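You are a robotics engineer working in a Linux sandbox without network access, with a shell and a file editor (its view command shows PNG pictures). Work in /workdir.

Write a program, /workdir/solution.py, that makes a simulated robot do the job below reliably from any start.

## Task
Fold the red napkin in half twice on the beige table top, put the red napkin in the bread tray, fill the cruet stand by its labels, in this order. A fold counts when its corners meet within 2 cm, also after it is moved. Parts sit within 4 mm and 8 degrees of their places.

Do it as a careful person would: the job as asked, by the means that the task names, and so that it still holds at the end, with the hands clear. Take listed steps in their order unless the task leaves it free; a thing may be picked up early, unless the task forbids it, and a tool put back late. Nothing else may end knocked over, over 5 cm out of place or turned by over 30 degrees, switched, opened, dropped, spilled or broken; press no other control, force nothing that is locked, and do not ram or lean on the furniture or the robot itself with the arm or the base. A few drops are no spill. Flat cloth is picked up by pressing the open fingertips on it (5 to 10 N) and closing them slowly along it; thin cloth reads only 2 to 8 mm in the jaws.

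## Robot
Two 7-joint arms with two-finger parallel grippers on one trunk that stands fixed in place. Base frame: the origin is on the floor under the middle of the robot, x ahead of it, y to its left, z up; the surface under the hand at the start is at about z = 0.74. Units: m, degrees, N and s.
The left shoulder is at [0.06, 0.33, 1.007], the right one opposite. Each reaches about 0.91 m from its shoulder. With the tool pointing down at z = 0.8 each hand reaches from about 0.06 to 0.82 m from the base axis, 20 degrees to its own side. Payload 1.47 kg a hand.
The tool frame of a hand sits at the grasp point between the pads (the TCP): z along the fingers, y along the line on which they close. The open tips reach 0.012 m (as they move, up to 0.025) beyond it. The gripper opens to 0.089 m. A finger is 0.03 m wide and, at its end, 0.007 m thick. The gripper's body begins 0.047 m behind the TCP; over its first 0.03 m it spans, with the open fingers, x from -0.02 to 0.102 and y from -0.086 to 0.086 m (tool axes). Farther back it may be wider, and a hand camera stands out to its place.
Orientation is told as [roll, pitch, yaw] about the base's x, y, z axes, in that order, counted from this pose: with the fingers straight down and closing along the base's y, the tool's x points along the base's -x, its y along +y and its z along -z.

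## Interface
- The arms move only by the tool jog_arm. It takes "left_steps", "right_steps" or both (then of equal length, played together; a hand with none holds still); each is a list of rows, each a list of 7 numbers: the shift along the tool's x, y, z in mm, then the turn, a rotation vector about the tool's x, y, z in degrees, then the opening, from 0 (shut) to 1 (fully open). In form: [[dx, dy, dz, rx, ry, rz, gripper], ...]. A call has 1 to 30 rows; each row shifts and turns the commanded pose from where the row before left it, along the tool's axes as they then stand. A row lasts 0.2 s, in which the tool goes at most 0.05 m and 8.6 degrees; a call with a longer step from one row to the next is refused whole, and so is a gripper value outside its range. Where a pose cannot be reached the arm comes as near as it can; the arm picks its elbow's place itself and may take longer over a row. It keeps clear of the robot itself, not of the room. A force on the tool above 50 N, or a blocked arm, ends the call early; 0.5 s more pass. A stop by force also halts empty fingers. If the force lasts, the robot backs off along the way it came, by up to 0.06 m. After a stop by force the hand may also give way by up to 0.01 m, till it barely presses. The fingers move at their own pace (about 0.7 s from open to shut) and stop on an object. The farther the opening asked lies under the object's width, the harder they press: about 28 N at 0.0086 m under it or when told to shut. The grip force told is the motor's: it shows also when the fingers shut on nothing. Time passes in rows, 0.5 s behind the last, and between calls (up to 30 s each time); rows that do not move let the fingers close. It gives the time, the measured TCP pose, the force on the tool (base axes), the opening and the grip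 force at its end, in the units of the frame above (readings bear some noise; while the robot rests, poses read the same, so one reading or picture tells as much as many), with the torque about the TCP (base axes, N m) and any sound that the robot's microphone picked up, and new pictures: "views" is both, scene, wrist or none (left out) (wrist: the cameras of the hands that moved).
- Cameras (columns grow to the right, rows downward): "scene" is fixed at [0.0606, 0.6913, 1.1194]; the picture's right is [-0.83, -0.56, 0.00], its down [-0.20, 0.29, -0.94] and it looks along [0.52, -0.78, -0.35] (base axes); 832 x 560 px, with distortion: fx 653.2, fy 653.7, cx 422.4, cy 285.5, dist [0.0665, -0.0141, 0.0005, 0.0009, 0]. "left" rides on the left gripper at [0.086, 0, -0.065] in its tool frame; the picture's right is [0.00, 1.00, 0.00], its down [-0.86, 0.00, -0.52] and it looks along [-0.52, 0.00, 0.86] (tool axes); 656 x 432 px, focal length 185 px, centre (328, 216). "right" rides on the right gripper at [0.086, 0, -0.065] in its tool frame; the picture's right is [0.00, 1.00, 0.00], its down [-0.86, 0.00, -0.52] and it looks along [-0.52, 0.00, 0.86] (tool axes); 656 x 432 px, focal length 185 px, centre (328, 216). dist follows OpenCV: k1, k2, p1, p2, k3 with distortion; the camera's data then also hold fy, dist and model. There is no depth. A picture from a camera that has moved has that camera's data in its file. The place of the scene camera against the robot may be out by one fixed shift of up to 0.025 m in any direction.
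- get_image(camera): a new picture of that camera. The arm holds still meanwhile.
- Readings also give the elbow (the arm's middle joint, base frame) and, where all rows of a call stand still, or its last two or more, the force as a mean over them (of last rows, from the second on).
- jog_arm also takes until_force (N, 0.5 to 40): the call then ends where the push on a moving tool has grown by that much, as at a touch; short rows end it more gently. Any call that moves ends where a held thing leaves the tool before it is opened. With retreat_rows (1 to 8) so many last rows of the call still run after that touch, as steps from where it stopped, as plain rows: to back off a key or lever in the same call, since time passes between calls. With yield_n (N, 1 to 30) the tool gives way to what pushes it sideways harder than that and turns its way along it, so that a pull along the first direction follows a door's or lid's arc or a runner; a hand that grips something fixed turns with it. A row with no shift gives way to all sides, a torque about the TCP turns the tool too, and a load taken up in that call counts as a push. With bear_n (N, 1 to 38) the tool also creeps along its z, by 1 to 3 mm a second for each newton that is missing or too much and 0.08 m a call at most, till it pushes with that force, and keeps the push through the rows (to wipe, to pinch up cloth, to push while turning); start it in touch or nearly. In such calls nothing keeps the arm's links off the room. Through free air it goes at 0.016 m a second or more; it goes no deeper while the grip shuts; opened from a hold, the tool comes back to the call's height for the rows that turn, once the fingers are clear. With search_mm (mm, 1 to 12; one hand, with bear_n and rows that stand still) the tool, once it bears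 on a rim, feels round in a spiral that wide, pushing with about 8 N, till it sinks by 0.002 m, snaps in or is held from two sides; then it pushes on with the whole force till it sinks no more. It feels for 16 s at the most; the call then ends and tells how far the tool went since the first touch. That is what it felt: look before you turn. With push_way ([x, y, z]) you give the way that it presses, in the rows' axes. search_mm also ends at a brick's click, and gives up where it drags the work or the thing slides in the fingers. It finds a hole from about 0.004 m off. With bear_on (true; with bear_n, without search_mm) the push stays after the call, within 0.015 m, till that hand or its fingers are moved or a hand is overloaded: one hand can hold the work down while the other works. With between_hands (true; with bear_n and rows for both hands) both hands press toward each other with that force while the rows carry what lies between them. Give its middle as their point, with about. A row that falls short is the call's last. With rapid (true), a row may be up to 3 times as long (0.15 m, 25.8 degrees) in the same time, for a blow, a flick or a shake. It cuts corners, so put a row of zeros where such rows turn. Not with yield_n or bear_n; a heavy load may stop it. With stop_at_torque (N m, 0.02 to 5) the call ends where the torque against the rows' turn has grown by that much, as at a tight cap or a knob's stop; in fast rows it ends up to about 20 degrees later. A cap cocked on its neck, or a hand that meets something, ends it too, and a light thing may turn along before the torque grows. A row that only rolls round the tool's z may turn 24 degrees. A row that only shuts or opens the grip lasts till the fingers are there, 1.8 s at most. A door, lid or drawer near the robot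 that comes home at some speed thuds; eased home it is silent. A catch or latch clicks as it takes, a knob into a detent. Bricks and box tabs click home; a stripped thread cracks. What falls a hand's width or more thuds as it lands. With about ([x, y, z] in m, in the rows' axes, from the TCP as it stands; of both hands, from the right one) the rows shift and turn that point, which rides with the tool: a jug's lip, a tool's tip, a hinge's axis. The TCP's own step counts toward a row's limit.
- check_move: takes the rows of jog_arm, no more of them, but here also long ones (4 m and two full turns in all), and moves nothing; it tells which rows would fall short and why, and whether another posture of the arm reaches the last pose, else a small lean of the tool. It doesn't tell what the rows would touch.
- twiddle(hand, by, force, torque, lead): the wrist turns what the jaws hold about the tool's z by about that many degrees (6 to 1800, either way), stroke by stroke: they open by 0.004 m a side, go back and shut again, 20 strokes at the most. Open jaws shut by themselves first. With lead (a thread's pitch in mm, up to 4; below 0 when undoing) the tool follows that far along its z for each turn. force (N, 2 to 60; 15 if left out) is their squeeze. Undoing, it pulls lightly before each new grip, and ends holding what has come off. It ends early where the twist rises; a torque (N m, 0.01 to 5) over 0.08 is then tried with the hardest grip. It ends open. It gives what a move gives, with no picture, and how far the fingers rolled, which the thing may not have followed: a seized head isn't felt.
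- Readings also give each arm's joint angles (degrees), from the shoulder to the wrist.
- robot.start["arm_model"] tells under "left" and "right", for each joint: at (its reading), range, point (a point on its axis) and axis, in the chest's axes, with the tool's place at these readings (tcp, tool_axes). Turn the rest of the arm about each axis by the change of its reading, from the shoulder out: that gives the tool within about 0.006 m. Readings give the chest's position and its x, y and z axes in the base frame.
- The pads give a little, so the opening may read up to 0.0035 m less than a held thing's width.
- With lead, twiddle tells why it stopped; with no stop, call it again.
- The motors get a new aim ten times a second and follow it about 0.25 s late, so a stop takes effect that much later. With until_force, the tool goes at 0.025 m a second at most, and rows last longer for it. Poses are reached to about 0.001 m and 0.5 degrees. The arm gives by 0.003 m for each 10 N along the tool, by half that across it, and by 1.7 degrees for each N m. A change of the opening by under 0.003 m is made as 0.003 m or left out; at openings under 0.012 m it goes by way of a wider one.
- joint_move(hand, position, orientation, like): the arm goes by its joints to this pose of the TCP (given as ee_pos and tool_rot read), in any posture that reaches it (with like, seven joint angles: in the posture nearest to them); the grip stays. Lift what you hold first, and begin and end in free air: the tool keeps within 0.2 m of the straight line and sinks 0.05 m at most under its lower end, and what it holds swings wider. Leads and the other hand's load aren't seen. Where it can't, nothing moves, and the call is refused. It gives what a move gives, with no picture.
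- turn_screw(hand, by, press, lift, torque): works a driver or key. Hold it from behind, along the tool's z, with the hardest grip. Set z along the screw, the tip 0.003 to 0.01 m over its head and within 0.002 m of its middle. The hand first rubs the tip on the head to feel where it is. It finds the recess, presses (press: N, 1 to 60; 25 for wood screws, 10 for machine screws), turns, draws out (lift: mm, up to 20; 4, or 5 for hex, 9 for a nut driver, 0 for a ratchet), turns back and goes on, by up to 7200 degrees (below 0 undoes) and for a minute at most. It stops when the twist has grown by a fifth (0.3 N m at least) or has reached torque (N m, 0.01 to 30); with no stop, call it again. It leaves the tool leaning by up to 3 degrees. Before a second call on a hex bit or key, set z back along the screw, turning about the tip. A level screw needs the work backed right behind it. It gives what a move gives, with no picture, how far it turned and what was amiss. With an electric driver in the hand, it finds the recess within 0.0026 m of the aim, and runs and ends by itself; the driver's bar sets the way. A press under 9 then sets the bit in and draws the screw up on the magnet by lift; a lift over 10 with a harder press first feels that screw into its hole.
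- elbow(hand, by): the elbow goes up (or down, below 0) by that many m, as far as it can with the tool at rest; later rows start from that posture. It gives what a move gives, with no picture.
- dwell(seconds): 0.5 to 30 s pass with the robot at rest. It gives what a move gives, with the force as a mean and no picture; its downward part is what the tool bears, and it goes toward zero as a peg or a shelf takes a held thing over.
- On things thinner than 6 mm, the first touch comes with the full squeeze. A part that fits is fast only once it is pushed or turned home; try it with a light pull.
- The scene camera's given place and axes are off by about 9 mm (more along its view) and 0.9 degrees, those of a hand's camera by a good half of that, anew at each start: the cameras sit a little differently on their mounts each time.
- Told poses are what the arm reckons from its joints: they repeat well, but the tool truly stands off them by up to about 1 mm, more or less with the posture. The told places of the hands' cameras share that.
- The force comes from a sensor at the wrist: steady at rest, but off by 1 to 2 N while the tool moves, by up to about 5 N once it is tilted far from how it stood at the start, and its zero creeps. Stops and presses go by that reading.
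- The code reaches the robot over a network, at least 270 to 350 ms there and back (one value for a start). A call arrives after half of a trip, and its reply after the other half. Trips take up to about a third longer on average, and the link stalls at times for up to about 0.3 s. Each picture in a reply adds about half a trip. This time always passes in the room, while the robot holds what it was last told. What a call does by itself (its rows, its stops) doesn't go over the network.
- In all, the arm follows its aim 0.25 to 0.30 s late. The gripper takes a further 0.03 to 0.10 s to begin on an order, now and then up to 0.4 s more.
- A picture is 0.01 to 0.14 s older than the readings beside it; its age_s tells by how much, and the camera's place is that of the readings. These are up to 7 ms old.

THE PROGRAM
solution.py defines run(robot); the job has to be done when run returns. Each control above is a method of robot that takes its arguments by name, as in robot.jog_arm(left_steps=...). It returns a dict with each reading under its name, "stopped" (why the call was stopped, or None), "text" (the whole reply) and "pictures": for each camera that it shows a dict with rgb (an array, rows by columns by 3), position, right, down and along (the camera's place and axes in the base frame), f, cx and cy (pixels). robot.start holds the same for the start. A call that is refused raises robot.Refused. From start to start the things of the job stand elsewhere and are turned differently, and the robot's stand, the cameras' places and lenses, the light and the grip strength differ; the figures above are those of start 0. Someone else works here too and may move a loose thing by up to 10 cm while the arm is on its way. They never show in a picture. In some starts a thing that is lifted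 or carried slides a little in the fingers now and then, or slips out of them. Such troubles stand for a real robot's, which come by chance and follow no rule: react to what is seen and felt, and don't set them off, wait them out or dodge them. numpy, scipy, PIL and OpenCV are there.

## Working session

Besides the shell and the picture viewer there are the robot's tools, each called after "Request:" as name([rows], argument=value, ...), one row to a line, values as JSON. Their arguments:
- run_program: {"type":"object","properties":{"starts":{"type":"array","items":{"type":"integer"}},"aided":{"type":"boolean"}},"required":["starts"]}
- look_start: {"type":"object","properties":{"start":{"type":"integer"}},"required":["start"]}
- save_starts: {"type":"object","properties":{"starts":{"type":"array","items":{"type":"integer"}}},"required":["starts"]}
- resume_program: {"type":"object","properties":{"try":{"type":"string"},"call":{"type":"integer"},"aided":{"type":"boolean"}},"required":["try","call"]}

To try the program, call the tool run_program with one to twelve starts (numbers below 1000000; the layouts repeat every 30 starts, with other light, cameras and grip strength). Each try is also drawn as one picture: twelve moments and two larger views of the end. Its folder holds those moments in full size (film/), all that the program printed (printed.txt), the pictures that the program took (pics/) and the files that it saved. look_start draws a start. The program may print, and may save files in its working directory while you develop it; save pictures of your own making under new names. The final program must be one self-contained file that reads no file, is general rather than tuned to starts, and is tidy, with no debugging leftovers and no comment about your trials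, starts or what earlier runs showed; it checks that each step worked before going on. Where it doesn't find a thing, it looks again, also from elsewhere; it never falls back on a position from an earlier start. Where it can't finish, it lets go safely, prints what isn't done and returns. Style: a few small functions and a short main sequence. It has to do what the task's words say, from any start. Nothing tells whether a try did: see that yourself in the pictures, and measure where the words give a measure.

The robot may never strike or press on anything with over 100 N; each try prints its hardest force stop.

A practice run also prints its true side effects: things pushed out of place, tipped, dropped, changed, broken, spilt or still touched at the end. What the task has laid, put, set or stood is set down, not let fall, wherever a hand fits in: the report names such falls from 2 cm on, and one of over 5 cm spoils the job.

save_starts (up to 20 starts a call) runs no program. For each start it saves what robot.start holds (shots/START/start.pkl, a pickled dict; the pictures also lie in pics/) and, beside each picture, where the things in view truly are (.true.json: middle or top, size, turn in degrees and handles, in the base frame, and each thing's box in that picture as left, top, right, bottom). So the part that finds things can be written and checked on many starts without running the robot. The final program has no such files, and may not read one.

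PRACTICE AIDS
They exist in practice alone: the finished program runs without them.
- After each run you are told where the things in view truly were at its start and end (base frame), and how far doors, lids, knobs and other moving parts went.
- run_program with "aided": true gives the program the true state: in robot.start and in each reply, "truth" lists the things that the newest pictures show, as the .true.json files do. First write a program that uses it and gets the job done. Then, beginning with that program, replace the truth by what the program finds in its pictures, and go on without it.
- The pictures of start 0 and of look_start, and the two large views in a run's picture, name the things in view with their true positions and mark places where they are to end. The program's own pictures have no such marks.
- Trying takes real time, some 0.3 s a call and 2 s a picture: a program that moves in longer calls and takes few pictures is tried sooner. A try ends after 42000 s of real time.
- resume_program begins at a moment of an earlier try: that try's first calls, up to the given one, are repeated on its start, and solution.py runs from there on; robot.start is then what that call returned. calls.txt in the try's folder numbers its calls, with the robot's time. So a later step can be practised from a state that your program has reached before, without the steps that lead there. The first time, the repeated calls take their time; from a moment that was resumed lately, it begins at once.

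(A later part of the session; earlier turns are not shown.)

```bash
cd /workdir; cat src/f_cloth.py
```

```text
# ---------------------------------------------------------------- handling the napkin
# A hold is (offset, spin, lean): a hand's place, spin and lean along the line that the hands share.

FINGERTIP, PINCH_WIDTH, PINCH_Z = 0.024, 0.04, 0.767
FOLD_AT, FOLD_LINE, NEAR_EDGE = vec(-0.183, 0.177), 25, -0.378
# For so many layers: opening, pressing force, cloth left outside the pinch, and least thickness in the jaws.
PINCHES = {1: (0.04, 7, 0.001, 0.0006), 2: (0.052, 10, 0.003, 0.0025), 4: (0.058, 10, 0.004, 0.003)}


def in_reach(arm, pose):
    """The pose with the least further lean about the fingertips that the arm needs; low down, both tips stay level."""
    angles, radial = vec(0, 8, -8, 15, -15, 22, -22, 30, -30, 38, -38, 45, -45), unit(pose[:2] - arm.shoulder[:2])
    leans = np.concatenate([np.outer(angles[:7 if pose[2] < 0.79 else 0], heading(pose[3])), np.outer(angles, radial)])
    poses = pose + np.c_[np.zeros((len(leans), 4)), leans]
    poses[:, :3] -= FINGERTIP * (tool_axes(poses)[..., 2] + UP)
    return poses[arm.inverse(poses, 0)[1].argmax()]


def hold_poses(rig, holds, place, z, line):
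    return {hand: in_reach(rig.arms[hand], vec(place + offset * heading(line), z, line + spin, lean * heading(line)))
            for hand, (offset, spin, lean) in holds.items()}


def hand_spin(arm, at, axis, turn, goal):
    """A spin along this axis that leaves the wrist room to turn on by turn on its way to goal."""
    outward = bearing(np.array([at, goal]) - arm.shoulder[:2])
    spins = wrap(axis + vec(0, 180), outward[0])
    strain = np.maximum(np.abs(spins - outward[0]), np.abs(spins + turn - outward[1]))
    return spins[(np.maximum(strain, 160) - arm.sign * np.sin(np.radians(spins + turn))).argmin()]


def room_to_pinch(scene, pose, opening=PINCH_WIDTH):
    if abs(tool_axes(pose)[2, 1]) > 0.08 or pose[0] < scene.table[0] - 0.36 or pose[1] > scene.table[1] + 0.345:
        return False
    balls, radii = hand_balls(pose[:3] - 0.005 * UP, tool_axes(pose), opening)
    return (distance_to(balls, scene.obstacles()) - radii).min() > 0.003


def hands_apart(poses):
    (left, radii), (right, _) = (hand_balls(pose[:3], tool_axes(pose), PINCH_WIDTH) for pose in poses.values())
    return (norm(left[:, None] - right) - radii[:, None] - radii).min() > 0.02


def pinch(rig, poses, layers=1, outward=vec(0, 0)):
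    """Pinch up the cloth at each hand's pose and lift it a little; lets go again unless all hands hold enough.

    At an edge the inner finger stands still, so that the layers are not dragged over each other.
    """
    opening, force, _, least = PINCHES[layers]
    if rig.move({hand: [dict(to=pose + (0, 0, 0.08, 0, 0, 0), opening=opening), dict(to=pose, rows=3)]
                 for hand, pose in poses.items()}, step=0.048):
        rig.move({hand: dict(by=(0, 0, 0.05)) for hand in poses})
        return False
    for _ in range(3):
        gap = max(map(rig.width, poses))
        if gap > 0.015:
            rig.opening.update(dict.fromkeys(poses, gap))
            shut = dict(opening=0, by=vec(outward * (0.003 - gap / 2), 0), rows=gap / (0.004 if outward.any() else 0.007))
            rig.move({hand: [dict(rows=5), shut] for hand in poses}, bear_n=force)
    rig.move({hand: dict(by=(0, 0, 0.02)) for hand in poses})
    peek(rig, 'pinched', *(poses if layers > 1 else ()))
    widths = vec(*map(rig.width, poses))
    if (least < widths).all() and (widths < 0.02).all():
        return True
    rig.move({hand: dict(z=pose[2] + 0.004) for hand, pose in poses.items()})
    let_go(rig, poses, outward, opening)
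    return False


def let_go(rig, hands, outward=vec(0, 0), opening=PINCH_WIDTH):
    """Open the fingers and rise. Given a way outward, one finger holds the cloth down and the other strokes it flat."""
    if outward.any():
        stroke = dict(opening=opening, by=vec(outward * (opening / 2 - 0.003), -1.3 * opening ** 2), rows=opening / 0.006)
        rig.move({hand: [dict(rows=4), stroke] for hand in hands}, bear_n=3)
    else:
        rig.move({hand: dict(opening=opening, rows=3) for hand in hands})
    rig.move({hand: dict(by=(0, 0, 0.07), rows=3) for hand in hands})


def smooth(rig, poses, outward):
    """Stroke the cloth flat from each hand's pose outward."""
    if not rig.move({hand: [dict(to=pose + (0, 0, 0.06, 0, 0, 0), opening=0), dict(to=pose, rows=3)]
                     for hand, pose in poses.items()}, step=0.048):
        let_go(rig, poses, outward, 0.066)


def carry(rig, holds, stops):
    """Take the held cloth through (place, height, line, rows) stops."""
    poses = [(hold_poses(rig, holds, place, z, line), rows) for place, z, line, rows in stops]
    return rig.move({hand: [dict(to=pose[hand], rows=rows) for pose, rows in poses] for hand in holds}, step=0.048)


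def hoist(rig, holds, lines, place, z):
    """Lift the held cloth clear and bring it to hang over a place, turning it from one line to the other."""
    here = np.mean([rig.pose(hand)[:2] for hand in holds], 0)
    stops = [(here + share * (place - here), z - 0.1 * (1 - share) * (z > 1), lines[0] + share * (lines[1] - lines[0]), 3)
             for share in (0.1, 0.6, 1, 1)]
    carry(rig, holds, stops)
    peek(rig, 'hang', 'scene')


def lay(rig, holds, lines, end, side, length, floor=0.0, edge=None):
    """Lift cloth that will hang by this length and lay it down as far as end.

    The hands move to the right of their line, or with side -1 to its left. Given the x of the table's
    edge, they draw the cloth over that edge, which combs out corners that curl under.
    """
    way, touch, line = side * heading(lines[1] - 90), TABLE_Z + 0.002 + floor + length, lines[1]
    start, low = end - (length - 0.01) * way, PINCH_Z + 0.002 + floor
    if edge is None:
        over, stops = start - 0.03 * way, [(start + 0.02 * way, touch - 0.012, line, 3)]
    else:
        over = vec(edge - 0.03, start[1])
        stops = [(over, touch - 0.045, line, 3), (start + 0.05 * way, touch - 0.045, line, 5)]
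    hoist(rig, holds, lines, over, touch + 0.03)
    carry(rig, holds, stops + [(end - 0.015 * way, low + 0.016, line, length / 0.026), (end, low, line, 2)])
    peek(rig, 'laid', *holds)


def hem_spots(napkin, first, last, way):
    """Choices of (place, outward) for pinching near both ends of a straight stretch of outline, and the way inward."""
    along = unit(napkin.at(last) - napkin.at(first))
    inward = 0.021 * way * left_of(along)
    return [[(napkin.at(end + side * way * slide) + inward, -side * along) for slide in (7, 14, 21, 28)]
            for end, side in ((first, 1), (last, -1))], inward


def lifting_pairs(napkin, free_side):
    """Pairs of places that may be neighbouring corners, as (merit, choices, inward or None).

    What hung lowest, towards free_side, is the surest.
    """
    angles, free = napkin.angles(12), free_side * (napkin.outline - napkin.outline.mean(0))[:, 0]
    for pair in map(list, itertools.combinations(napkin.tips(), 2)):
        tips = napkin.outline[pair]
        outward = [unit(napkin.at(tip) - (napkin.at(tip - 12) + napkin.at(tip + 12)) / 2) for tip in pair]
        merit = 1.5 * min(norm(tips[0] - tips[1]), SIDE) + 2 * free[pair].max() - 0.0015 * np.maximum(angles[pair] - 90, 0).sum()
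        yield (merit - (napkin.area > 0.7),
               [[(tip - depth * out, out) for depth in (0.019, 0.03, 0.045)] for tip, out in zip(tips, outward)], None)
    for tip, way in itertools.product(napkin.tips(), (-1, 1) if free_side else ()):
        count = napkin.straight_run(tip, way)
        pair = [tip, min((tip + way * np.arange(max(count - 20, 0), count + 1)) % len(angles), key=lambda i: angles[i])]
        length, blunt = norm(napkin.at(pair[0]) - napkin.at(pair[1])), np.minimum(np.abs(angles[pair] - 90), 60)
        if length > 0.17:
            yield (0.3 + 1.5 * length + np.sort(free[pair]) @ (0.3, 2) - blunt @ (0.002, 0.001), *hem_spots(napkin, *pair, way))
    if napkin.area > 0.85:
        ends, flaws = norm(napkin.corners()[:, None] - napkin.outline).argmin(1), edge_flaws(napkin)
        for side, liking in enumerate((0.03, 0.015, -0.1, -0.02) if free_side > 0 else (-0.02, 0, -0.1, 0.015)):
            yield 2 + liking - flaws[side], *hem_spots(napkin, *ends[[side, side - 3]], 1)


def plan_pinches(rig, scene, choices):
    """Poses for both hands at the first free choices, the line between them, and the holds along it."""
    spots = [next(((at, out) for at, out in end if room_to_pinch(scene, vec(at, PINCH_Z, bearing(out), 0, 0))), None)
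             for end in choices]
    if None in spots:
        return None
    spots.sort(key=lambda spot: -spot[0] @ (0.2, 1))
    across = spots[0][0] - spots[1][0]
    line, poses, holds = wrap(bearing(across), 90), {}, {}
    for (hand, arm), (at, out) in zip(rig.arms.items(), spots):
        turn, offset = wrap(90 * arm.sign - bearing(out), 90 - line), arm.sign * (norm(across) / 2 + 0.003)
        spin = hand_spin(arm, at, bearing(out), turn, scene.table + SPREAD_AT + (-0.15, offset))
        poses[hand], holds[hand] = in_reach(arm, vec(at, PINCH_Z, spin, 0, 0)), (offset, spin + turn - 90, 0)
    if all(room_to_pinch(scene, pose) for pose in poses.values()) and hands_apart(poses):
        if hands_apart(hold_poses(rig, holds, scene.table + SPREAD_AT, 1, 90)):
            return poses, line, holds
    return None


def shake_out(rig, scene, pairs):
    """Lift the napkin by the best pair of places, let it hang and lay it out; returns the side of its free edge."""
    middle = scene.table + SPREAD_AT
    for _, choices, inward in pairs:
        if plan := plan_pinches(rig, scene, choices):
            break
    else:
        raise Failed("the napkin cannot be reached")
    poses, line, holds = plan
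    log('pair', inward is not None, False, poses['left'].round(2), poses['right'].round(2))
    if not pinch(rig, poses, 1, vec(0, 0) if inward is None else -unit(inward)):
        return None
    if inward is not None:
        side = np.sign(heading(line - 90) @ inward)
        edge = scene.table[0] + NEAR_EDGE
        lay(rig, holds, (line, 90), middle - (0.124 * side, 0), -side, SIDE - 0.02, edge=edge if side < 0 and edge > 0.21 else None)
        let_go(rig, holds, vec(-side, 0), 0.05)
        return side
    wider = {hand: (offset + 0.02 * np.sign(offset), spin, 0) for hand, (offset, spin, _) in holds.items()}
    carry(rig, wider, [(middle + (0, 0.04), 1.0, 90, 1)])
    rig.move({"right": dict(to=vec(middle[0], rig.pose("left")[1] - 0.37))}, until_force=2.5)
    half = min((rig.pose("left")[1] - rig.pose("right")[1]) / 2 - 0.005, 0.15)
    holds = {hand: (half * np.sign(offset), spin, 0) for hand, (offset, spin, _) in holds.items()}
    lay(rig, holds, (90, 90), middle - (0.11, 0), -1, 0.25)
    let_go(rig, holds)
    return 1


def side_lengths(corners):
    return norm(np.roll(corners, -1, 0) - corners)


def edge_flaws(napkin):
    """How much the right, far, left and near edges lack, in length and at their corners."""
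    missing = napkin.missing()
    return np.maximum(missing, np.roll(missing, -1)) + np.maximum(0.312 - side_lengths(napkin.corners()), 0)


def spread(rig, scene):
    """Work the napkin open until it lies flat; returns the corners of the edge to lift it by."""
    chance, free_side, best, smoothed = np.random.default_rng(0), 0, 0, False
    for k in range(ROUNDS):
        rig.robot.tag = f'look{k}'
        napkin = look_at_napkin(rig, scene.table + SPREAD_AT)
        log('ROUND', k, 'call', rig.robot.calls, 'area', round(napkin.area, 3), side_lengths(napkin.corners()), napkin.missing()); nap()
        ends = napkin.corners()[[1, 2] if free_side > 0 else [3, 0]]
        flaw = edge_flaws(napkin).max() if napkin.area > 0.9 else 1
        if smoothed and flaw < 0.015:
            return ends
        if not smoothed and flaw < 0.035:
            log('pair', 'S', 'S')
            smooth(rig, edge_holds(rig, ends, 0.055, 90)[0], -left_of(unit(ends[1] - ends[0])))
            smoothed = True
            continue
        doubt, best = 0.08 * (napkin.area < best + 0.03 and napkin.area < 0.8), max(best, napkin.area)
        pairs = sorted(lifting_pairs(napkin, free_side), key=lambda pair: doubt * chance.normal() - pair[0])
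        free_side, smoothed = shake_out(rig, scene, pairs) or free_side, False
    raise Failed("the napkin does not lie flat")


def edge_holds(rig, ends, depth, goal_line, inset=0.014, leans=(0, 0)):
    """Poses, line and holds for the hands near both ends of an edge (given anticlockwise), this deep inside it."""
    left, right = sorted(ends, key=lambda end: -end @ (0.2, 1))
    line, holds = wrap(bearing(left - right), 90), {}
    for (hand, arm), end, lean in zip(rig.arms.items(), (left, right), leans):
        spin = hand_spin(arm, end, line, goal_line - line, end)
        holds[hand] = (arm.sign * (norm(left - right) / 2 - inset), spin - line, lean)
    place = ends.mean(0) + depth * left_of(unit(ends[1] - ends[0]))
    return hold_poses(rig, holds, place, PINCH_Z, line), line, holds


def widened(holds, by):
    return {hand: (offset + by / 2 * np.sign(offset), spin, lean) for hand, (offset, spin, lean) in holds.items()}


def free_corners(rig, place, way):
    """The two corners that lie ahead of the hands, each as its own hand sees it."""
    found = []
    for hand in HANDS:
        napkin = Napkin([rig.look(hand)], place)
        sideways = unit(rig.pose(hand)[:2] - place)
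        found.append(napkin.corner(way + sideways, (napkin.outline - place) @ way > 0.045))
    return np.array(found)


def first_fold(rig, scene, ends):
    """Lift the flat napkin by an edge, lay its lower half down, and set the held corners on the free ones.

    Returns the way that the hems then face, or None if the pinch failed.
    """
    opening, _, margin, _ = PINCHES[1]
    outward, taken = -left_of(unit(ends[1] - ends[0])), margin + opening - 0.003
    poses, line, holds = edge_holds(rig, ends, margin + opening / 2, FOLD_LINE)
    if not pinch(rig, poses, 1, outward):
        return None
    side = np.sign(heading(line - 90) @ outward)
    way, swing = side * heading(FOLD_LINE - 90), SIDE / 2 - taken
    crease, upright = scene.table + FOLD_AT - (SIDE / 4 + 0.013) * way, PINCH_Z + swing
    taut, halfway = widened(holds, 0.004), crease + 0.55 * swing * way
    hoist(rig, taut, (line, FOLD_LINE), crease + (SIDE / 2 + 0.045) * way, upright + SIDE / 2 + 0.02)
    carry(rig, taut, [(crease + (SIDE / 2 - 0.005) * way, upright + SIDE / 2 - 0.015, FOLD_LINE, 4),
                      (crease - 0.012 * way, upright - 0.005, FOLD_LINE, 8), (halfway, PINCH_Z + 0.7 * swing, FOLD_LINE, 5)])
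    rig.robot.tag = 'half'
    targets = free_corners(rig, halfway, way)
    log('targets', targets.round(3).tolist(), 'span', round(norm(targets[0] - targets[1]), 3), round(norm(ends[0] - ends[1]), 3)); nap('half')
    line = wrap(bearing(targets[0] - targets[1]), FOLD_LINE)
    way = side * heading(line - 90)
    holds = widened(holds, min(norm(targets[0] - targets[1]) - norm(ends[0] - ends[1]), 0.004))
    end = targets.mean(0) - (taken - 0.005) * way
    carry(rig, holds, [(end, PINCH_Z + 0.03, line, 4), (end, PINCH_Z + 0.004, line, 3)])
    peek(rig, 'laid', *holds)
    let_go(rig, holds, way, 0.052)
    nap('stroked')
    rig.move({"right": dict(by=(-0.02, -0.14, 0.1))})
    smooth(rig, hold_poses(rig, {"left": (0, *holds["left"][1:])}, end - 0.015 * way, PINCH_Z + 0.002, line), way)
    rig.move({"left": dict(by=(0, 0.1, 0.1))})
    return way


def second_fold(rig, scene, napkin, hem_way):
    """Lift both layers by the line that halves the hems, and lay them down doubled; returns the way of the open end."""
    along = heading(wrap(bearing(hem_way) + 90, 0, 180))
    near, far = napkin.corner(hem_way - along), napkin.corner(hem_way + along)
    along = unit(far - near)
    ends = napkin.crossings((near + far) / 2 + 0.004 * along, left_of(along))
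    goal = bearing(along) + 90
    poses, line, holds = edge_holds(rig, ends, 0, goal, 0.019, (0, 8) if hem_way[1] > 0 else (-8, 0))
    if not pinch(rig, poses, 2):
        return None
    end = ends.mean(0) + (np.clip(0.62 - scene.table[0], -0.03, 0.05) - 0.04) * along
    lay(rig, widened(holds, 0.003), (line, line), end, -1, SIDE / 2, 0.002)
    let_go(rig, holds)
    return along


def put_in_tray(rig, scene, napkin, hem_way, open_way):
    """Lift the folded napkin by all layers of its open end, beside the corners, and lay it in the tray.

    It hangs askew from that grip, so the hand comes down turned against the tray by as much.
    """
    opening, _, margin, _ = PINCHES[4]
    stack, other = napkin.corner(open_way + hem_way), napkin.corner(open_way - hem_way)
    line = wrap(bearing(stack - other), bearing(open_way) + 90, 180)
    outward, side = heading(line - 90), np.sign(hem_way @ heading(line))
    goal = wrap(scene.tray[2] + side * 90, side * 90, 90) + side * 17
    end = scene.tray[:2] + 0.052 * heading(goal - 90)
    grip = stack + 0.02 * unit(other - stack) - (margin + opening / 2) * outward
    goal = wrap(goal, line)
    holds = {"left": (0.045 * side, -180, 0)}
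    rig.rest("right")
    if not pinch(rig, hold_poses(rig, holds, grip - 0.045 * side * heading(line), PINCH_Z + 0.003, line), 4, outward):
        return False
    way, low = heading(goal - 90), PINCH_Z + 0.008
    hoist(rig, holds, (line, goal), end - 0.1 * way, low + 0.2)
    carry(rig, holds, [(end - 0.11 * way, low + 0.135, goal, 3), (end - 0.006 * way, low + 0.022, goal, 6)])
    rig.move({hand: dict(to=pose) for hand, pose in hold_poses(rig, holds, end, low, goal).items()}, step=0.008)
    peek(rig, 'laid', *holds)
    let_go(rig, holds, way, 0.054)
    return True
```

```bash
cd /workdir; cat src/c_find.py src/d_cruets.py src/e_napkin.py src/dev.py; cat mk.sh; cat w/x2.py
```

```text
# ---------------------------------------------------------------- finding rigid things

SHORT, TALL = 0.062, 0.095
CRUETS = {"salt": SHORT, "pepper": SHORT, "oil": TALL, "vinegar": TALL, "herbs": SHORT}
UP = vec(0, 0, 1)
RING_PITCH, RING_FLOOR, RING_TOP = 0.05, 0.005, 0.025


def edge_score(views, outline):
    """How well outlines follow edges in the views, from 0 to 1; outline(view) gives their points and tangents."""
    total, seen, most = 0, 0, 0
    for view in views:
        points, tangents = outline(view)
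        u, v = np.moveaxis(unit(view.project(points + 0.002 * tangents) - view.project(points)), -1, 0)
        uu, uv, vv = np.moveaxis(view.sample(view.slopes, points), -1, 0)
        along = uu * u * u + 2 * uv * u * v + vv * v * v
        rise = np.maximum(np.sqrt(np.abs(uu + vv - along)) - np.sqrt(np.abs(along)), 0)
        weight = view.sees(points)
        total, seen, most = total + (weight * rise / (rise + 0.08)).sum(-1), seen + weight.sum(-1), points.shape[-2]
    return total / np.maximum(seen, 0.8 * most * min(len(views), 2))


def refine(score, guess, steps):
    """Climb from a guess to the nearest top of score; returns the place and its score."""
    offsets = grid(*[(0, -1, 1, -2, 2)] * len(guess)) * steps
    for scale in (0.5, 0.25, 0.1):
        values = score(guess + scale * offsets)
        guess = guess + scale * offsets[values.argmax()]
    return guess, values.max()


def search(score, middle, reach, steps):
    """The best place within reach of middle, and its score."""
    places = middle + grid(*[np.arange(-r, r + s / 2, s) for r, s in zip(reach, steps)])
    values = np.concatenate([score(places[i:i + 3000]) for i in range(0, len(places), 3000)])
    return max((refine(score, place, steps) for place in places[np.argsort(-values)[:4]]), key=lambda hit: hit[1])


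def placed(places, points, directions=False):
    """Points (or directions) of a thing's own frame, for the thing standing at each (x, y, turn)."""
    turned_points = points @ turned(np.outer(places[:, 2], UP)).mT
    return turned_points if directions else turned_points + np.c_[places[:, :2], np.full(len(places), TABLE_Z)][:, None]


def segments(ends, count):
    """Points and tangents along straight lines."""
    ends = np.array(ends, float)
    points = np.linspace(ends[:, 0], ends[:, 1], count, axis=1)
    return points.reshape(-1, 3), unit(ends[:, 1] - ends[:, 0]).repeat(count, 0)


def circle(centre, radius, count):
    out = np.c_[heading(np.arange(count) * 360 / count), np.zeros(count)]
    return centre + radius * out, np.cross(UP, out)


def find_shape(views, parts, middle, reach, steps):
    """Where a thing with these outline parts stands, as (x, y, turn), and how well it fits there."""
    points, tangents = (np.concatenate(column) for column in zip(*parts))

    def score(places):
        outline = placed(places, points), placed(places, tangents, directions=True)
        return edge_score(views, lambda view: outline)

    return search(score, middle, reach, vec(steps))


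def find_table(views):
    """The table's middle, from its near and left edges."""
    edges = segments([[(-0.378, -0.1, 0), (-0.378, 0.34, 0)], [(-0.36, 0.359, 0), (0.1, 0.359, 0)]], 25)
    return find_shape(views, [edges], vec(0.63, 0.02, 0), (0.14, 0.14, 0), (0.003, 0.003, 1))


def find_tray(views, middle, reach):
    sides = [[turned(turn * UP) @ (0.115, y, 0.035) for y in (-0.09, 0.09)] for turn in range(0, 360, 90)]
    return find_shape(views, [segments(sides, 8)], middle, reach, (0.005, 0.005, 3))


def slots(stand, x=0.0, z=RING_FLOOR):
    """The five places along the stand, from left to right."""
    return placed(stand[None], np.array([(x, RING_PITCH * (2 - i), z) for i in range(5)]))[0]


def find_stand(views, middle, reach):
    """The stand's middle ring and its turn, from the rims of the rings and the frames of the labels."""
    parts = []
    for y in RING_PITCH * np.arange(-2, 3):
        parts.append(circle(vec(0, y, RING_TOP), 0.0185, 8))
        parts.append(segments([[(x, y - 0.014, 0.004), (x, y + 0.014, 0.004)] for x in (-0.023, -0.036)], 2))
        parts.append(segments([[(-0.026, y + s, 0.004), (-0.033, y + s, 0.004)] for s in (-0.0213, 0.0213)], 2))
    return find_shape(views, parts, middle, reach, (0.003, 0.003, 1.5))


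def cruet_outline(height, feet, up):
    """The outline of cruets with these feet and axes, as edge_score wants it."""
    if height == SHORT:
        sides, cap, collar = [(0.012, 0.0157), (0.024, 0.016), (0.035, 0.0155), (0.045, 0.0143)], 0.0135, 0.05
    else:
        sides, cap, collar = [(0.02, 0.0158), (0.04, 0.0158), (0.058, 0.0158), (0.087, 0.0085)], 0.0085, 0.08
    marks = [(z, r, turn, 1) for z, r in sides for turn in (-90, 90)]
    marks += [(height - 0.002, cap, turn, 0) for turn in range(0, 360, 36)]
    marks += [(collar, cap, turn, 0) for turn in (-45, 0, 45)]
    z, radius, turn, lengthwise = np.array(marks).T[..., None]
    up = np.broadcast_to(up, feet.shape)[:, None]

    def outline(view):
        across = unit(np.cross(up, view.position - feet[:, None] - height * up))
        out = np.cos(np.radians(turn)) * np.cross(across, up) + np.sin(np.radians(turn)) * across
        return feet[:, None] + z * up + radius * out, np.where(lengthwise, up, np.cross(up, out))

    return outline


def upright_score(views, height, z=TABLE_Z):
    return lambda places: edge_score(views, cruet_outline(height, np.c_[places, np.full(len(places), z)], UP))


# ---------------------------------------------------------------- cruets

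GRIP_HEIGHT, CARRY_Z, WIDE, LOOSE = 0.047, 0.93, 0.054, 0.040
PLATE = 0.004


class Scene:
    """Where things were last seen; the stand and the tray as (x, y, turn)."""

    def __init__(self, table, stand, tray, cruets):
        self.table, self.stand, self.tray, self.cruets = table, stand, tray, cruets
        self.rings = {}

    def obstacles(self, *but):
        things = {name: box(vec(at, TABLE_Z), (0.004, 0.004, CRUETS[name] - 0.01), rounding=0.013)
                  for name, at in self.cruets.items()}
        things["rings"] = box(vec(self.stand[:2], TABLE_Z), (0.022, 0.122, RING_TOP), (0, 0, self.stand[2]))
        things["plate"] = box(slots(self.stand, -0.009, 0)[2], (0.034, 0.128, 0.004), (0, 0, self.stand[2]))
        things["tray"] = box(vec(self.tray[:2], TABLE_Z), (0.1, 0.1, 0.018), (0, 0, self.tray[2]), 0.018)
        return furniture(self.table) + [thing for name, thing in things.items() if name not in but]


def hold_pose(foot, spin, tilt):
    """Hand poses that hold an upright cruet with its foot at this point."""
    pose = np.c_[np.tile(foot, (len(spin), 1)), spin, np.asarray(tilt)[..., None] * heading(spin)]
    pose[:, :3] += (0, 0, GRIP_HEIGHT) - 0.008 * tool_axes(pose)[..., 2]
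    return pose


def best_hold(arm, foot, tilt, opening, boxes, start=None):
    """The roomiest way to hold a cruet there: its merit, the pose, and the posture over it."""
    offset, swing = grid(np.arange(-135, 136, 15), [0] if arm.sign > 0 else [0, -20, -40]).T
    poses = hold_pose(foot, bearing(foot[:2] - arm.shoulder[:2]) + offset, tilt)
    raised = poses.copy()
    raised[:, 2] = CARRY_Z
    (low, low_ok), (high, high_ok) = arm.inverse(poses, swing), arm.inverse(raised, swing)
    way = np.linspace(low, high, 4)
    if start is not None:
        way = np.concatenate([way, np.linspace(start + 0 * high, high, 12)[2:]])
    room = arm.clearance(way.reshape(-1, 7), opening, boxes).reshape(len(way), -1).min(0)
    merit = np.minimum(room, 0.015) - 1e-4 * abs(tilt) - 2e-5 * np.abs(offset) - 3e-5 * np.abs(swing)
    best = np.where(low_ok & high_ok, merit, -1).argmax()
    return merit[best] if low_ok[best] and high_ok[best] else -1, poses[best], high[best]


def best_hand(rig, scene, name, source, target, in_stand):
    """Merit, hand and tilt of the best way to carry a cruet from source to target."""
    options = []
    for hand, tilt in itertools.product(HANDS, (0, 15, 28, 40)):
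        arm = rig.arms[hand]
        if max(norm(source[:2] - arm.shoulder[:2]), norm(target[:2] - arm.shoulder[:2])) < 0.74 + 0.004 * tilt:
            pick = best_hold(arm, source, tilt, WIDE, scene.obstacles(name))[0]
            place = best_hold(arm, target, tilt, LOOSE, scene.obstacles(name, *(("rings", "plate") if in_stand else ())))[0]
            options.append((min(pick, place) + 0.1 * max(pick, place), hand, tilt))
    return max(options, default=(-1, None, 0))


# ---------------------------------------------------------------- seeing the napkin

SIDE = 0.32
SPREAD_AT = vec(-0.175, 0.17)


def left_of(v):
    return np.stack([-v[..., 1], v[..., 0]], -1)


def redness(view):
    return cv2.GaussianBlur(view.tones @ np.float32([1, -2, 1]), (0, 0), 0.7)


class Napkin:
    """The napkin's outline where all views agree on it, anticlockwise with a point every 2 mm."""

    def __init__(self, views, middle, z=TABLE_Z + 0.002):
        cells = grid(*[np.arange(-0.3, 0.3, 0.001)] * 2) + middle
        points = np.c_[cells, np.full(len(cells), z)]
        seen = np.array([view.sees(points) for view in views])
        red = np.array([view.sample(redness(view), points) for view in views]) > 0.25
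        mask = ((red | ~seen).all(0) & seen.any(0)).reshape(600, 600).astype(np.uint8)
        mask = cv2.morphologyEx(mask, cv2.MORPH_OPEN, np.ones((3, 3)))
        contours = cv2.findContours(mask, cv2.RETR_EXTERNAL, cv2.CHAIN_APPROX_NONE)[0]
        contour = max(contours, key=cv2.contourArea, default=np.zeros((1, 1, 2), np.int32))
        self.area = cv2.contourArea(contour) * 1e-6 / SIDE ** 2
        if self.area < 0.08:
            raise Failed("the napkin is not in sight")
        line = gaussian_filter1d(cells[0] + 0.001 * contour[:, 0, ::-1], 1.5, axis=0, mode="wrap")
        run = np.r_[0, np.cumsum(norm(np.diff(line, axis=0)))]
        self.outline = np.stack([np.interp(np.arange(0, run[-1], 0.002), run, part) for part in line.T], 1)

    def at(self, index):
        return self.outline[index % len(self.outline)]

    def angles(self, span):
        """The inner angle at every point of the outline, measured over span points each way."""
        ahead, back = (np.roll(self.outline, shift, 0) - self.outline for shift in (-span, span))
        return (bearing(back) - bearing(ahead)) % 360

    def tips(self):
        angles = self.angles(12)
        return np.flatnonzero((angles == minimum_filter1d(angles, 31, mode="wrap")) & (angles < 135))

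    def straight_run(self, tip, way):
        """For how many points the outline runs nearly straight on from a tip."""
        points = self.at(tip + way * np.arange(166)) - self.at(tip)
        bulge = np.tril(np.abs(left_of(unit(points)) @ points.T)).max(1)
        return int(np.argmax(np.r_[bulge > 0.004 + 0.03 * norm(points), True])) - 1

    def corner(self, way, among=True):
        """The outermost corner in a direction, where the two edges that lead to it cross."""
        index = np.where(among, self.outline @ way, -np.inf).argmax()
        lines = [(self.at(index + side * np.arange(4, 11)).mean(0), self.at(index + side * np.arange(11, 18)).mean(0))
                 for side in (-1, 1)]
        normals = np.array([left_of(unit(b - a)) for a, b in lines])
        crossing = np.linalg.lstsq(normals, [n @ a for n, (a, b) in zip(normals, lines)])[0]
        return crossing if norm(crossing - self.at(index)) < 0.008 else self.at(index)

    def corners(self):
        """The four outermost corners, anticlockwise from the near right one."""
        turn = wrap(cv2.minAreaRect(np.float32(1000 * self.outline))[2], 0, 90)
        return np.array([self.corner(way) for way in heading(turn + vec(-135, -45, 45, 135))])

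    def crossings(self, point, way):
        """Where a line through the napkin crosses its outline."""
        off, along = np.abs((self.outline - point) @ left_of(way)), (self.outline - self.outline.mean(0)) @ way
        ends = self.outline[[np.where(side * along > 0, off, 1).argmin() for side in (-1, 1)]]
        return point + np.outer((ends - point) @ way, way)

    def missing(self):
        """How much of each corner is missing, going by the middles of its two edges."""
        corners, normals, levels = self.corners(), [], []
        for a, b in zip(corners, np.roll(corners, -1, 0)):
            ends = self.outline[norm(self.outline - (a + np.outer([0.25, 0.75], b - a))[:, None]).argmin(1)]
            normals.append(left_of(unit(ends[1] - ends[0])))
            levels.append(normals[-1] @ ends[0])
        crossings = [np.linalg.lstsq([normals[i - 1], normals[i]], [levels[i - 1], levels[i]])[0] for i in range(4)]
        return norm(np.array(crossings)[:, None] - self.outline).min(1)


def look_at_napkin(rig, middle):
    rig.move({"left": dict(to=vec(middle + (0, 0.1), 1.03, 90, 0, 0), opening=OPEN),
              "right": dict(to=vec(middle - (0, 0.1), 1.03, -90, 0, 0), opening=OPEN)})
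    return Napkin([rig.look(hand) for hand in HANDS], middle)


# ================================================================ DEV
import os, re, pickle, time, traceback
np.set_printoptions(precision=3, suppress=True, linewidth=170)
START = int(re.findall(r'start(\d+)', os.getcwd())[-1]) if 'start' in os.getcwd() else -1
TRUTH = {}
_log = open('log.txt', 'a') if START >= 0 else None
_t0 = time.time()
def log(*a):
    if _log: _log.write(' '.join(map(str, a)) + '\n'); _log.flush()
class Spy:
    def __init__(s, robot):
        s.r = robot; s.start = robot.start; s.Refused = robot.Refused; s.n = 0; s.calls = 0; s.last = robot.start; s.tag = ''; s.take(robot.start); s.rig = None
    def take(s, o):
        tr = o.get('truth')
        if tr:
            for t in (tr['things'] if isinstance(tr, dict) else tr): TRUTH[t['name']] = t
        if 'left_ee_pos' in o: s.last = o
    def __getattr__(s, name):
        def f(**kw):
            s.calls += 1
            try: o = getattr(s.r, name)(**kw)
            except s.Refused as e:
                log('REFUSED', name, str(e)[:200]); raise
            s.take(o)
            if o.get('stopped'): log(f'  #{s.calls} t{o.get("time")} STOP', o['stopped'][:90])
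            if name != 'get_image':
                m = re.findall(r'(?:sound|heard|thud|click)[^\n]*', o.get('text', ''))
                if m: log(f'  #{s.calls} SOUND', m)
            for h, p in (o.get('pictures') or {}).items():
                pickle.dump(dict(pic=p, truth=dict(TRUTH), last={k: v for k, v in s.last.items() if k not in ('pictures', 'arm_model')},
                                 shift=s.rig.shifts.get(h) if s.rig else None), open(f'shot_{s.calls:03d}_{h}_{s.tag}.pkl', 'wb'))
            return o
        return f
def say(rig, hand, tag=''):
    o = rig.reading
    log(f"#{rig.robot.calls} t{o['time']} wall{time.time()-_t0:.0f} {tag} {hand}", rig.pose(hand), 'q', rig.joints(hand).round(), 'F', o[hand + '_wrist_force'], 'w', o[hand + '_grip_width'])
def devrig(robot):
    spy = Spy(robot); rig = Rig(spy); spy.rig = rig; return rig
def nap(tag=''):
    n = TRUTH.get('red napkin')
    if n:
        c = np.array(n['own_corners']); d = np.sort([norm(a - b) for a, b in itertools.combinations(c, 2)])
        log('  NAP', tag, n['own_corners'], 'top', n['top_z'], 'mm', (1000 * d).round().astype(int))
def peek(rig, tag, *cams):
    rig.robot.tag = tag
    for c in cams: rig.picture(c)
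    for h in HANDS: say(rig, h, tag)
    if cams: nap(tag)
def dev_start(rig):
    """table from truth, calibration, hands to the look pose"""
    rig.robot.tag = 'cal'
    pics = {h: [rig.robot.start['pictures'][h]] if 'pictures' in rig.robot.start and h in rig.robot.start['pictures'] else [] for h in HANDS}
    rig.travel('left', vec(.40, .22, 1.1, 90, 0, 0)); pics['left'].append(rig.picture('left'))
    T = vec(TRUTH['beige table top']['top'][:2]); mid = T + SPREAD_AT
    rig.rest('right')
    for h, s in zip(HANDS, (1, -1)):
        rig.travel(h, vec(mid + (0, .1 * s), 1.03, 90 * s, 0, 0)); pics[h].append(rig.picture(h))
        rig.shifts[h] = calibrate(pics[h], rig.pose(h)[:3], rig.tool(h)); log('shift', h, rig.shifts[h])
    pickle.dump((T, rig.shifts), open(f'/workdir/w/state_{START}.pkl', 'wb'))
    return T
def dev_resume(rig):
    T, rig.shifts = pickle.load(open(f'/workdir/w/state_{START}.pkl', 'rb')); return T
ROUNDS = 11
TRY = int(re.findall(r'runs/(\d+)', os.getcwd())[-1]) if 'runs' in os.getcwd() else 0
NM = dict(salt='salt cellar', pepper='pepper pot', oil='oil cruet', vinegar='vinegar cruet', herbs='herb shaker')
def true_scene(T):
    tr = TRUTH['bread tray']; st = vec(TRUTH['cruet stand']['centre'][:2])
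    return Scene(T, vec(st + (.009, 0), 0), vec(tr['centre'][:2], wrap(tr['yaw'], 0, 90)), {n: vec(TRUTH[NM[n]]['centre'][:2]) for n in NM if NM[n] in TRUTH})
def look(rig, scene, tag):
    rig.robot.tag = 'look' + tag; n = look_at_napkin(rig, scene.table + SPREAD_AT); rig.picture('scene')
    log('ROUND', tag, 'call', rig.robot.calls, 'area', round(n.area, 3), side_lengths(n.corners()), n.corners().round(3).tolist()); nap(); return n
#!/bin/sh
cd /workdir; cat src/[a-h]_*.py src/dev.py w/$1.py > solution.py; python3 -c "import solution" && wc -l solution.py
def close_ups(rig,at,way,tag):
    """views of a corner by the left hand: from above, and from outside"""
    arm=rig.arms['left']
    for k,(spin,back,z) in enumerate(((wrap(bearing(way),0),.0,.84),(wrap(bearing(way),0),-.035,.80))):
        if spin<-100: spin+=360
        p=in_reach(arm,vec(at-back*way,z,spin,0,0))
        rig.move({'left':[dict(to=p+(0,0,.03,0,0,0),opening=OPEN),dict(to=p)]}); peek(rig,f'{tag}{k}','left')
def cloth(rig,sc,ends):
    for k in range(2):
        hem=first_fold(rig,sc,ends); n=look(rig,sc,'F1')
        if hem is not None: break
        ends=spread(rig,sc)
    if n.area>.62: return
    for k in range(3):
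        op=second_fold(rig,sc,n,hem); n=look(rig,sc,'F2')
        if op is not None: break
    if n.area>.36: return
    rig.rest('right'); close_ups(rig,n.corner(op+hem),unit(op+hem),'stack')
    for k in range(2):
        if put_in_tray(rig,sc,n,hem,op): break
        rig.move({'left':dict(to=vec(sc.table+SPREAD_AT,1.0),opening=OPEN)}); rig.robot.tag='again'; n=Napkin([rig.look('left')],sc.table+SPREAD_AT); nap('again')
    rig.move({'left':dict(to=vec(sc.tray[:2]+(-.04,0),.93),opening=OPEN)}); peek(rig,'tray','left','scene')
def run(robot):
    rig=devrig(robot); spy=rig.robot
    try:
        T=dev_start(rig); sc=true_scene(T)
        cloth(rig,sc,spread(rig,sc))
    except Exception: log(traceback.format_exc())
```

```bash
cd /workdir; cat w/x1.py; echo ------; cat w/x8.py; echo -----; cat w/r3.py; echo ----; cat w/q1.py; echo ---; cat w/sum.py; ls runs | tail -30; nproc; uptime
```

```text
NM=dict(salt='salt cellar',pepper='pepper pot',oil='oil cruet',vinegar='vinegar cruet',herbs='herb shaker')
def tpos(n): return vec(TRUTH[NM[n]]['centre'][:2])
def tinfo(n): t=TRUTH[NM[n]]; return t['centre'],t['tilt'],t['foot_top_z']
SURVEY={'left':[(-.12,.13,1.02,90,0,15),(.0,-.03,1.0,90,0,15),(-.08,.18,1.02,0,15,0)],'right':[(-.12,-.15,1.02,-90,0,-15),(.0,-.04,1.0,-90,0,-15),(-.08,-.18,1.02,0,15,0)]}
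def carry(rig,sc,n,tg,in_stand):
    spy=rig.robot
    src=vec(tpos(n),TABLE_Z); m,h,tilt=best_hand(rig,sc,n,src,tg,in_stand); arm=rig.arms[h]
    rig.rest([x for x in HANDS if x!=h][0])
    for k in range(3):
        src=vec(tpos(n),TABLE_Z); sc.cruets[n]=src[:2]
        m1,pose,q=best_hold(arm,src,tilt,WIDE,sc.obstacles(n),rig.joints(h)); log(n,h,tilt,'merit',round(m,3),round(m1,3),'q',q.round())
        if rig.swing_to(h,q): return False
        say(rig,h,'over'); spy.tag=n+'-over'; rig.look(h)
        if norm(tpos(n)-src[:2])<.003: break
        log('MOVED',src,tpos(n))
    rig.move({h:dict(to=vec(pose[:2],TABLE_Z+CRUETS[n]+.045,pose[3:]),opening=WIDE)}); spy.tag=n+'-low'; rig.look(h)
    if norm(tpos(n)-src[:2])>.003: log('MOVED LATE',src,tpos(n)); rig.move({h:dict(z=CARRY_Z)}); return False
    if rig.move({h:dict(to=pose)},until_force=4): say(rig,h,'touch'); rig.move({h:dict(z=CARRY_Z)}); return False
    rig.move({h:dict(opening=0)}); say(rig,h,'grip'); spy.tag=n+'-grip'; rig.look(h); log(tinfo(n))
    st=rig.move({h:dict(z=CARRY_Z)},step=.025); spy.tag=n+'-held'; rig.look(h); say(rig,h,'held'); log(tinfo(n))
    if st or rig.width(h)<.02: log('LOST'); rig.move({h:dict(opening=OPEN)}); return False
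    m2,pose,q=best_hold(arm,tg,tilt,LOOSE,sc.obstacles(n,'stand'),rig.joints(h)); log('place merit',round(m2,3),'q',q.round())
    st=rig.swing_to(h,q); spy.tag=n+'-above'; rig.look(h); log(tinfo(n))
    if st or rig.width(h)<.02: log('LOST'); rig.move({h:dict(opening=OPEN)}); return False
    st=rig.move({h:dict(to=pose+(0,0,.04,0,0,0))},step=.025); spy.tag=n+'-hover'; rig.look(h); say(rig,h,'hover'); log(tinfo(n),tg)
    pose[:2]+=rig.pose(h)[:2]-tpos(n)-(pose[:2]-tg[:2])+(heading(START*77+len(n)*50)*[0,.002,.003,.004][START%4] if in_stand else 0)
    rig.move({h:dict(to=pose+(0,0,.033,0,0,0))})
    rig.move({h:dict(to=pose-(0,0,.008,0,0,0))},until_force=3,step=.003); say(rig,h,'down'); log('dz',round(rig.pose(h)[2]-pose[2],4))
    if rig.pose(h)[2]-pose[2]>.01:
        rig.move({h:dict(rows=3)},bear_n=6,search_mm=6,push_way=(rig.tool(h).T@(0,0,-1)).tolist()); say(rig,h,'search'); log(rig.reading['text'][:300]); log('dz',round(rig.pose(h)[2]-pose[2],4))
    rig.move({h:dict(opening=LOOSE)}); rig.move({h:[dict(z=CARRY_Z),dict(opening=OPEN)]},step=.025); spy.tag=n+'-done'; rig.look(h); log('END',n,tinfo(n),'err',(tpos(n)-tg[:2]).round(4))
    sc.cruets[n]=tpos(n); return True
def run(robot):
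    rig=devrig(robot); spy=rig.robot
    try:
        rig.travel('left',vec(.40,.22,1.1,-90,0,0)); say(rig,'left'); spy.tag='first'; rig.look('left')
        T=vec(TRUTH['beige table top']['top'][:2]); F=furniture(T)
        rig.rest('right'); say(rig,'right','rest'); spy.tag='survey'
        for h in HANDS:
            for p in SURVEY[h]: rig.travel(h,vec(p)+vec(T,0,0,0,0),F); rig.look(h); say(rig,h,'survey')
            rig.rest(h)
        tr=TRUTH['bread tray']; st=vec(TRUTH['cruet stand']['centre'][:2])
        sc=Scene(T,vec(st,0),vec(tr['centre'][:2],tr['yaw']),{n:tpos(n) for n in NM})
        for i,n in enumerate(CRUETS):
            for k in range(2):
                st=vec(TRUTH['cruet stand']['centre'][:2]); tg=vec(st+(.009,.1-.05*i),TABLE_Z+PLATE)
                if TRUTH[NM[n]]['tilt']>10: break
                if best_hand(rig,sc,n,vec(tpos(n),TABLE_Z),tg,True)[0]<-.02: log('NO PLAN',n); break
                if carry(rig,sc,n,tg,True): break
        for h in HANDS: rig.rest(h)
    except Exception: log(traceback.format_exc())
------
def run(robot):
    global OFFSET
    rig=devrig(robot); spy=rig.robot
    try:
        T=dev_resume(rig); sc=true_scene(T); OFFSET=(.035,.02)[TRY%2]; PINCHES[4]=((.07,10,.008,.003),(.06,10,.006,.003))[TRY%2]; log('VAR',OFFSET)
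        put_in_tray(rig,sc,np.array([(.528,.064),(.451,.206)]))
        rig.move({'left':dict(to=vec(sc.tray[:2]+(-.04,0),.93),opening=OPEN)}); peek(rig,'tray','left','scene')
    except Exception: log(traceback.format_exc())
-----
import re,glob,sys,numpy as np
np.set_printoptions(precision=1,suppress=True,linewidth=200)
num=lambda s:[float(x) for x in re.findall(r'-?\d+\.?\d*(?:e-?\d+)?',s)]
for pat in sys.argv[1:]:
  for run in sorted(glob.glob('/workdir/runs/'+pat)):
    P={};W={};last=None;st=0
    for l in open(run+'/log.txt'):
        m=re.search(r' (\w+) (left|right) \[([^\]]*)\]',l)
        if m: P[m[2]]=np.array(num(m[3])); W[m[2]]=float(l.split()[-1])
        elif 'NAP' in l:
            c=np.array(num(l[l.index('[['):l.index(']]')])).reshape(4,3); tag=l.split()[1]
            d=np.sort([np.linalg.norm(a-b) for i,a in enumerate(c) for b in c[:i]])
            if tag=='pinched' and last is not None:
                u=P['left'][:2]-P['right'][:2]; u/=np.linalg.norm(u); a=np.array([u[1],-u[0]])
                h=min(P,key=lambda h:np.linalg.norm(P[h][:2]-last[:,:2].mean(0))); o=np.argsort(last[:,:2]@a+0*last[:,2]); o=np.r_[o[:2][np.argsort(last[o[:2],2])],o[2:][np.argsort(last[o[2:],2])]]
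                x=1e3*(last[o,:2]-P[h][:2])@a; y=1e3*(last[o,:2]-P[h][:2])@u*(1 if h=='left' else -1)
                print(run[-12:],h,'w',W[h],W['left' if h=='right' else 'right'],'along(lo,hi,lo,hi)',x,'mid lo/hi',np.array([x[0]+x[2],x[1]+x[3]])/2,'out',y,'after',np.sort(1e3*(c[:,:2]-P[h][:2])@a))
            last=c if tag[0]=='[' and d[1]<.07 and d[2]>.2 else None
----
exec(open('w/dv.py').read())
import sys
ims=[];lab=[]
crop=[int(x) for x in sys.argv[3].split(',')] if sys.argv[3]!='-' else None
for pat in sys.argv[4:]:
  for f in sorted(glob.glob('runs/'+pat)):
    im=pickle.load(open(f,'rb'))['pic']['rgb'][...,::-1]; ims.append(im); lab.append(f.split('start')[1].replace('shot_','')[:-4])
sheet(ims,'w/a.jpg',int(sys.argv[1]),float(sys.argv[2]),crop=crop,labels=lab)
---
import sys,re,glob
for run in sorted(glob.glob('/workdir/runs/'+sys.argv[1]),key=lambda r:[int(x) for x in re.findall(r'\d+',r)]):
    out=[];w=[]
    for l in open(run+'/log.txt'):
        if l.startswith('ROUND'):
            p=l.split(); out.append(f"\n R{p[1]} #{p[3]} a{p[5]}")
        elif l.startswith('pair'): p=l.split(); out.append(('H' if p[1]=='True' else 'S' if p[1]=='S' else 'T')+('flip' if p[2]=='True' else ''))
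        elif ' pinched ' in l and 'NAP' not in l: out.append('w%.0f'%(1e4*float(l.split()[-1])))
        elif 'NAP' in l and 'mm' in l:
            m=[int(x) for x in re.findall(r'\d+',l.split('mm')[1])]; tag=l.split()[1]; tag='' if tag.startswith('[') else tag
            if tag in ('pinched',): continue
            if m[0]>250 and tag in ('','pull'): out.append(f'{tag}[{m[0]} {m[3]} d{m[4]}/{m[5]}]')
            elif m[1]<70 and m[2]>200: out.append(f'{tag}[{m[0]} {m[1]}]')
            elif m[5]<140: out.append(f'{tag}<{m[0]} {m[1]} {m[5]}>')
        elif 'STOP' in l and 'as much as was asked' not in l: out.append('STOP:'+l.split('STOP')[1][10:80].strip())
        elif l.startswith(('SHORT','REFUSED','Failed','solution.Failed')) or 'Error' in l or 'Failed:' in l: out.append(l.strip()[:70])
    print(run.split('/')[-1],' '.join(out).replace('\n ',' |' if len(sys.argv)>2 else '\n '))
013_start38
014_start38
015_start15
015_start8
016_start38
017_start38
018_start105
018_start109
018_start68
018_start75
018_start79
018_start98
019_start79
020_start79
021_start79
022_start79
023_start79
024_start79
025_start135
025_start38
025_start45
025_start79
025_start8
025_start98
026_start128
026_start139
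026_start158
026_start165
026_start169
026_start195
2
 14:27:40 up 18:11,  0 users,  load average: 0.00, 0.00, 0.00
```

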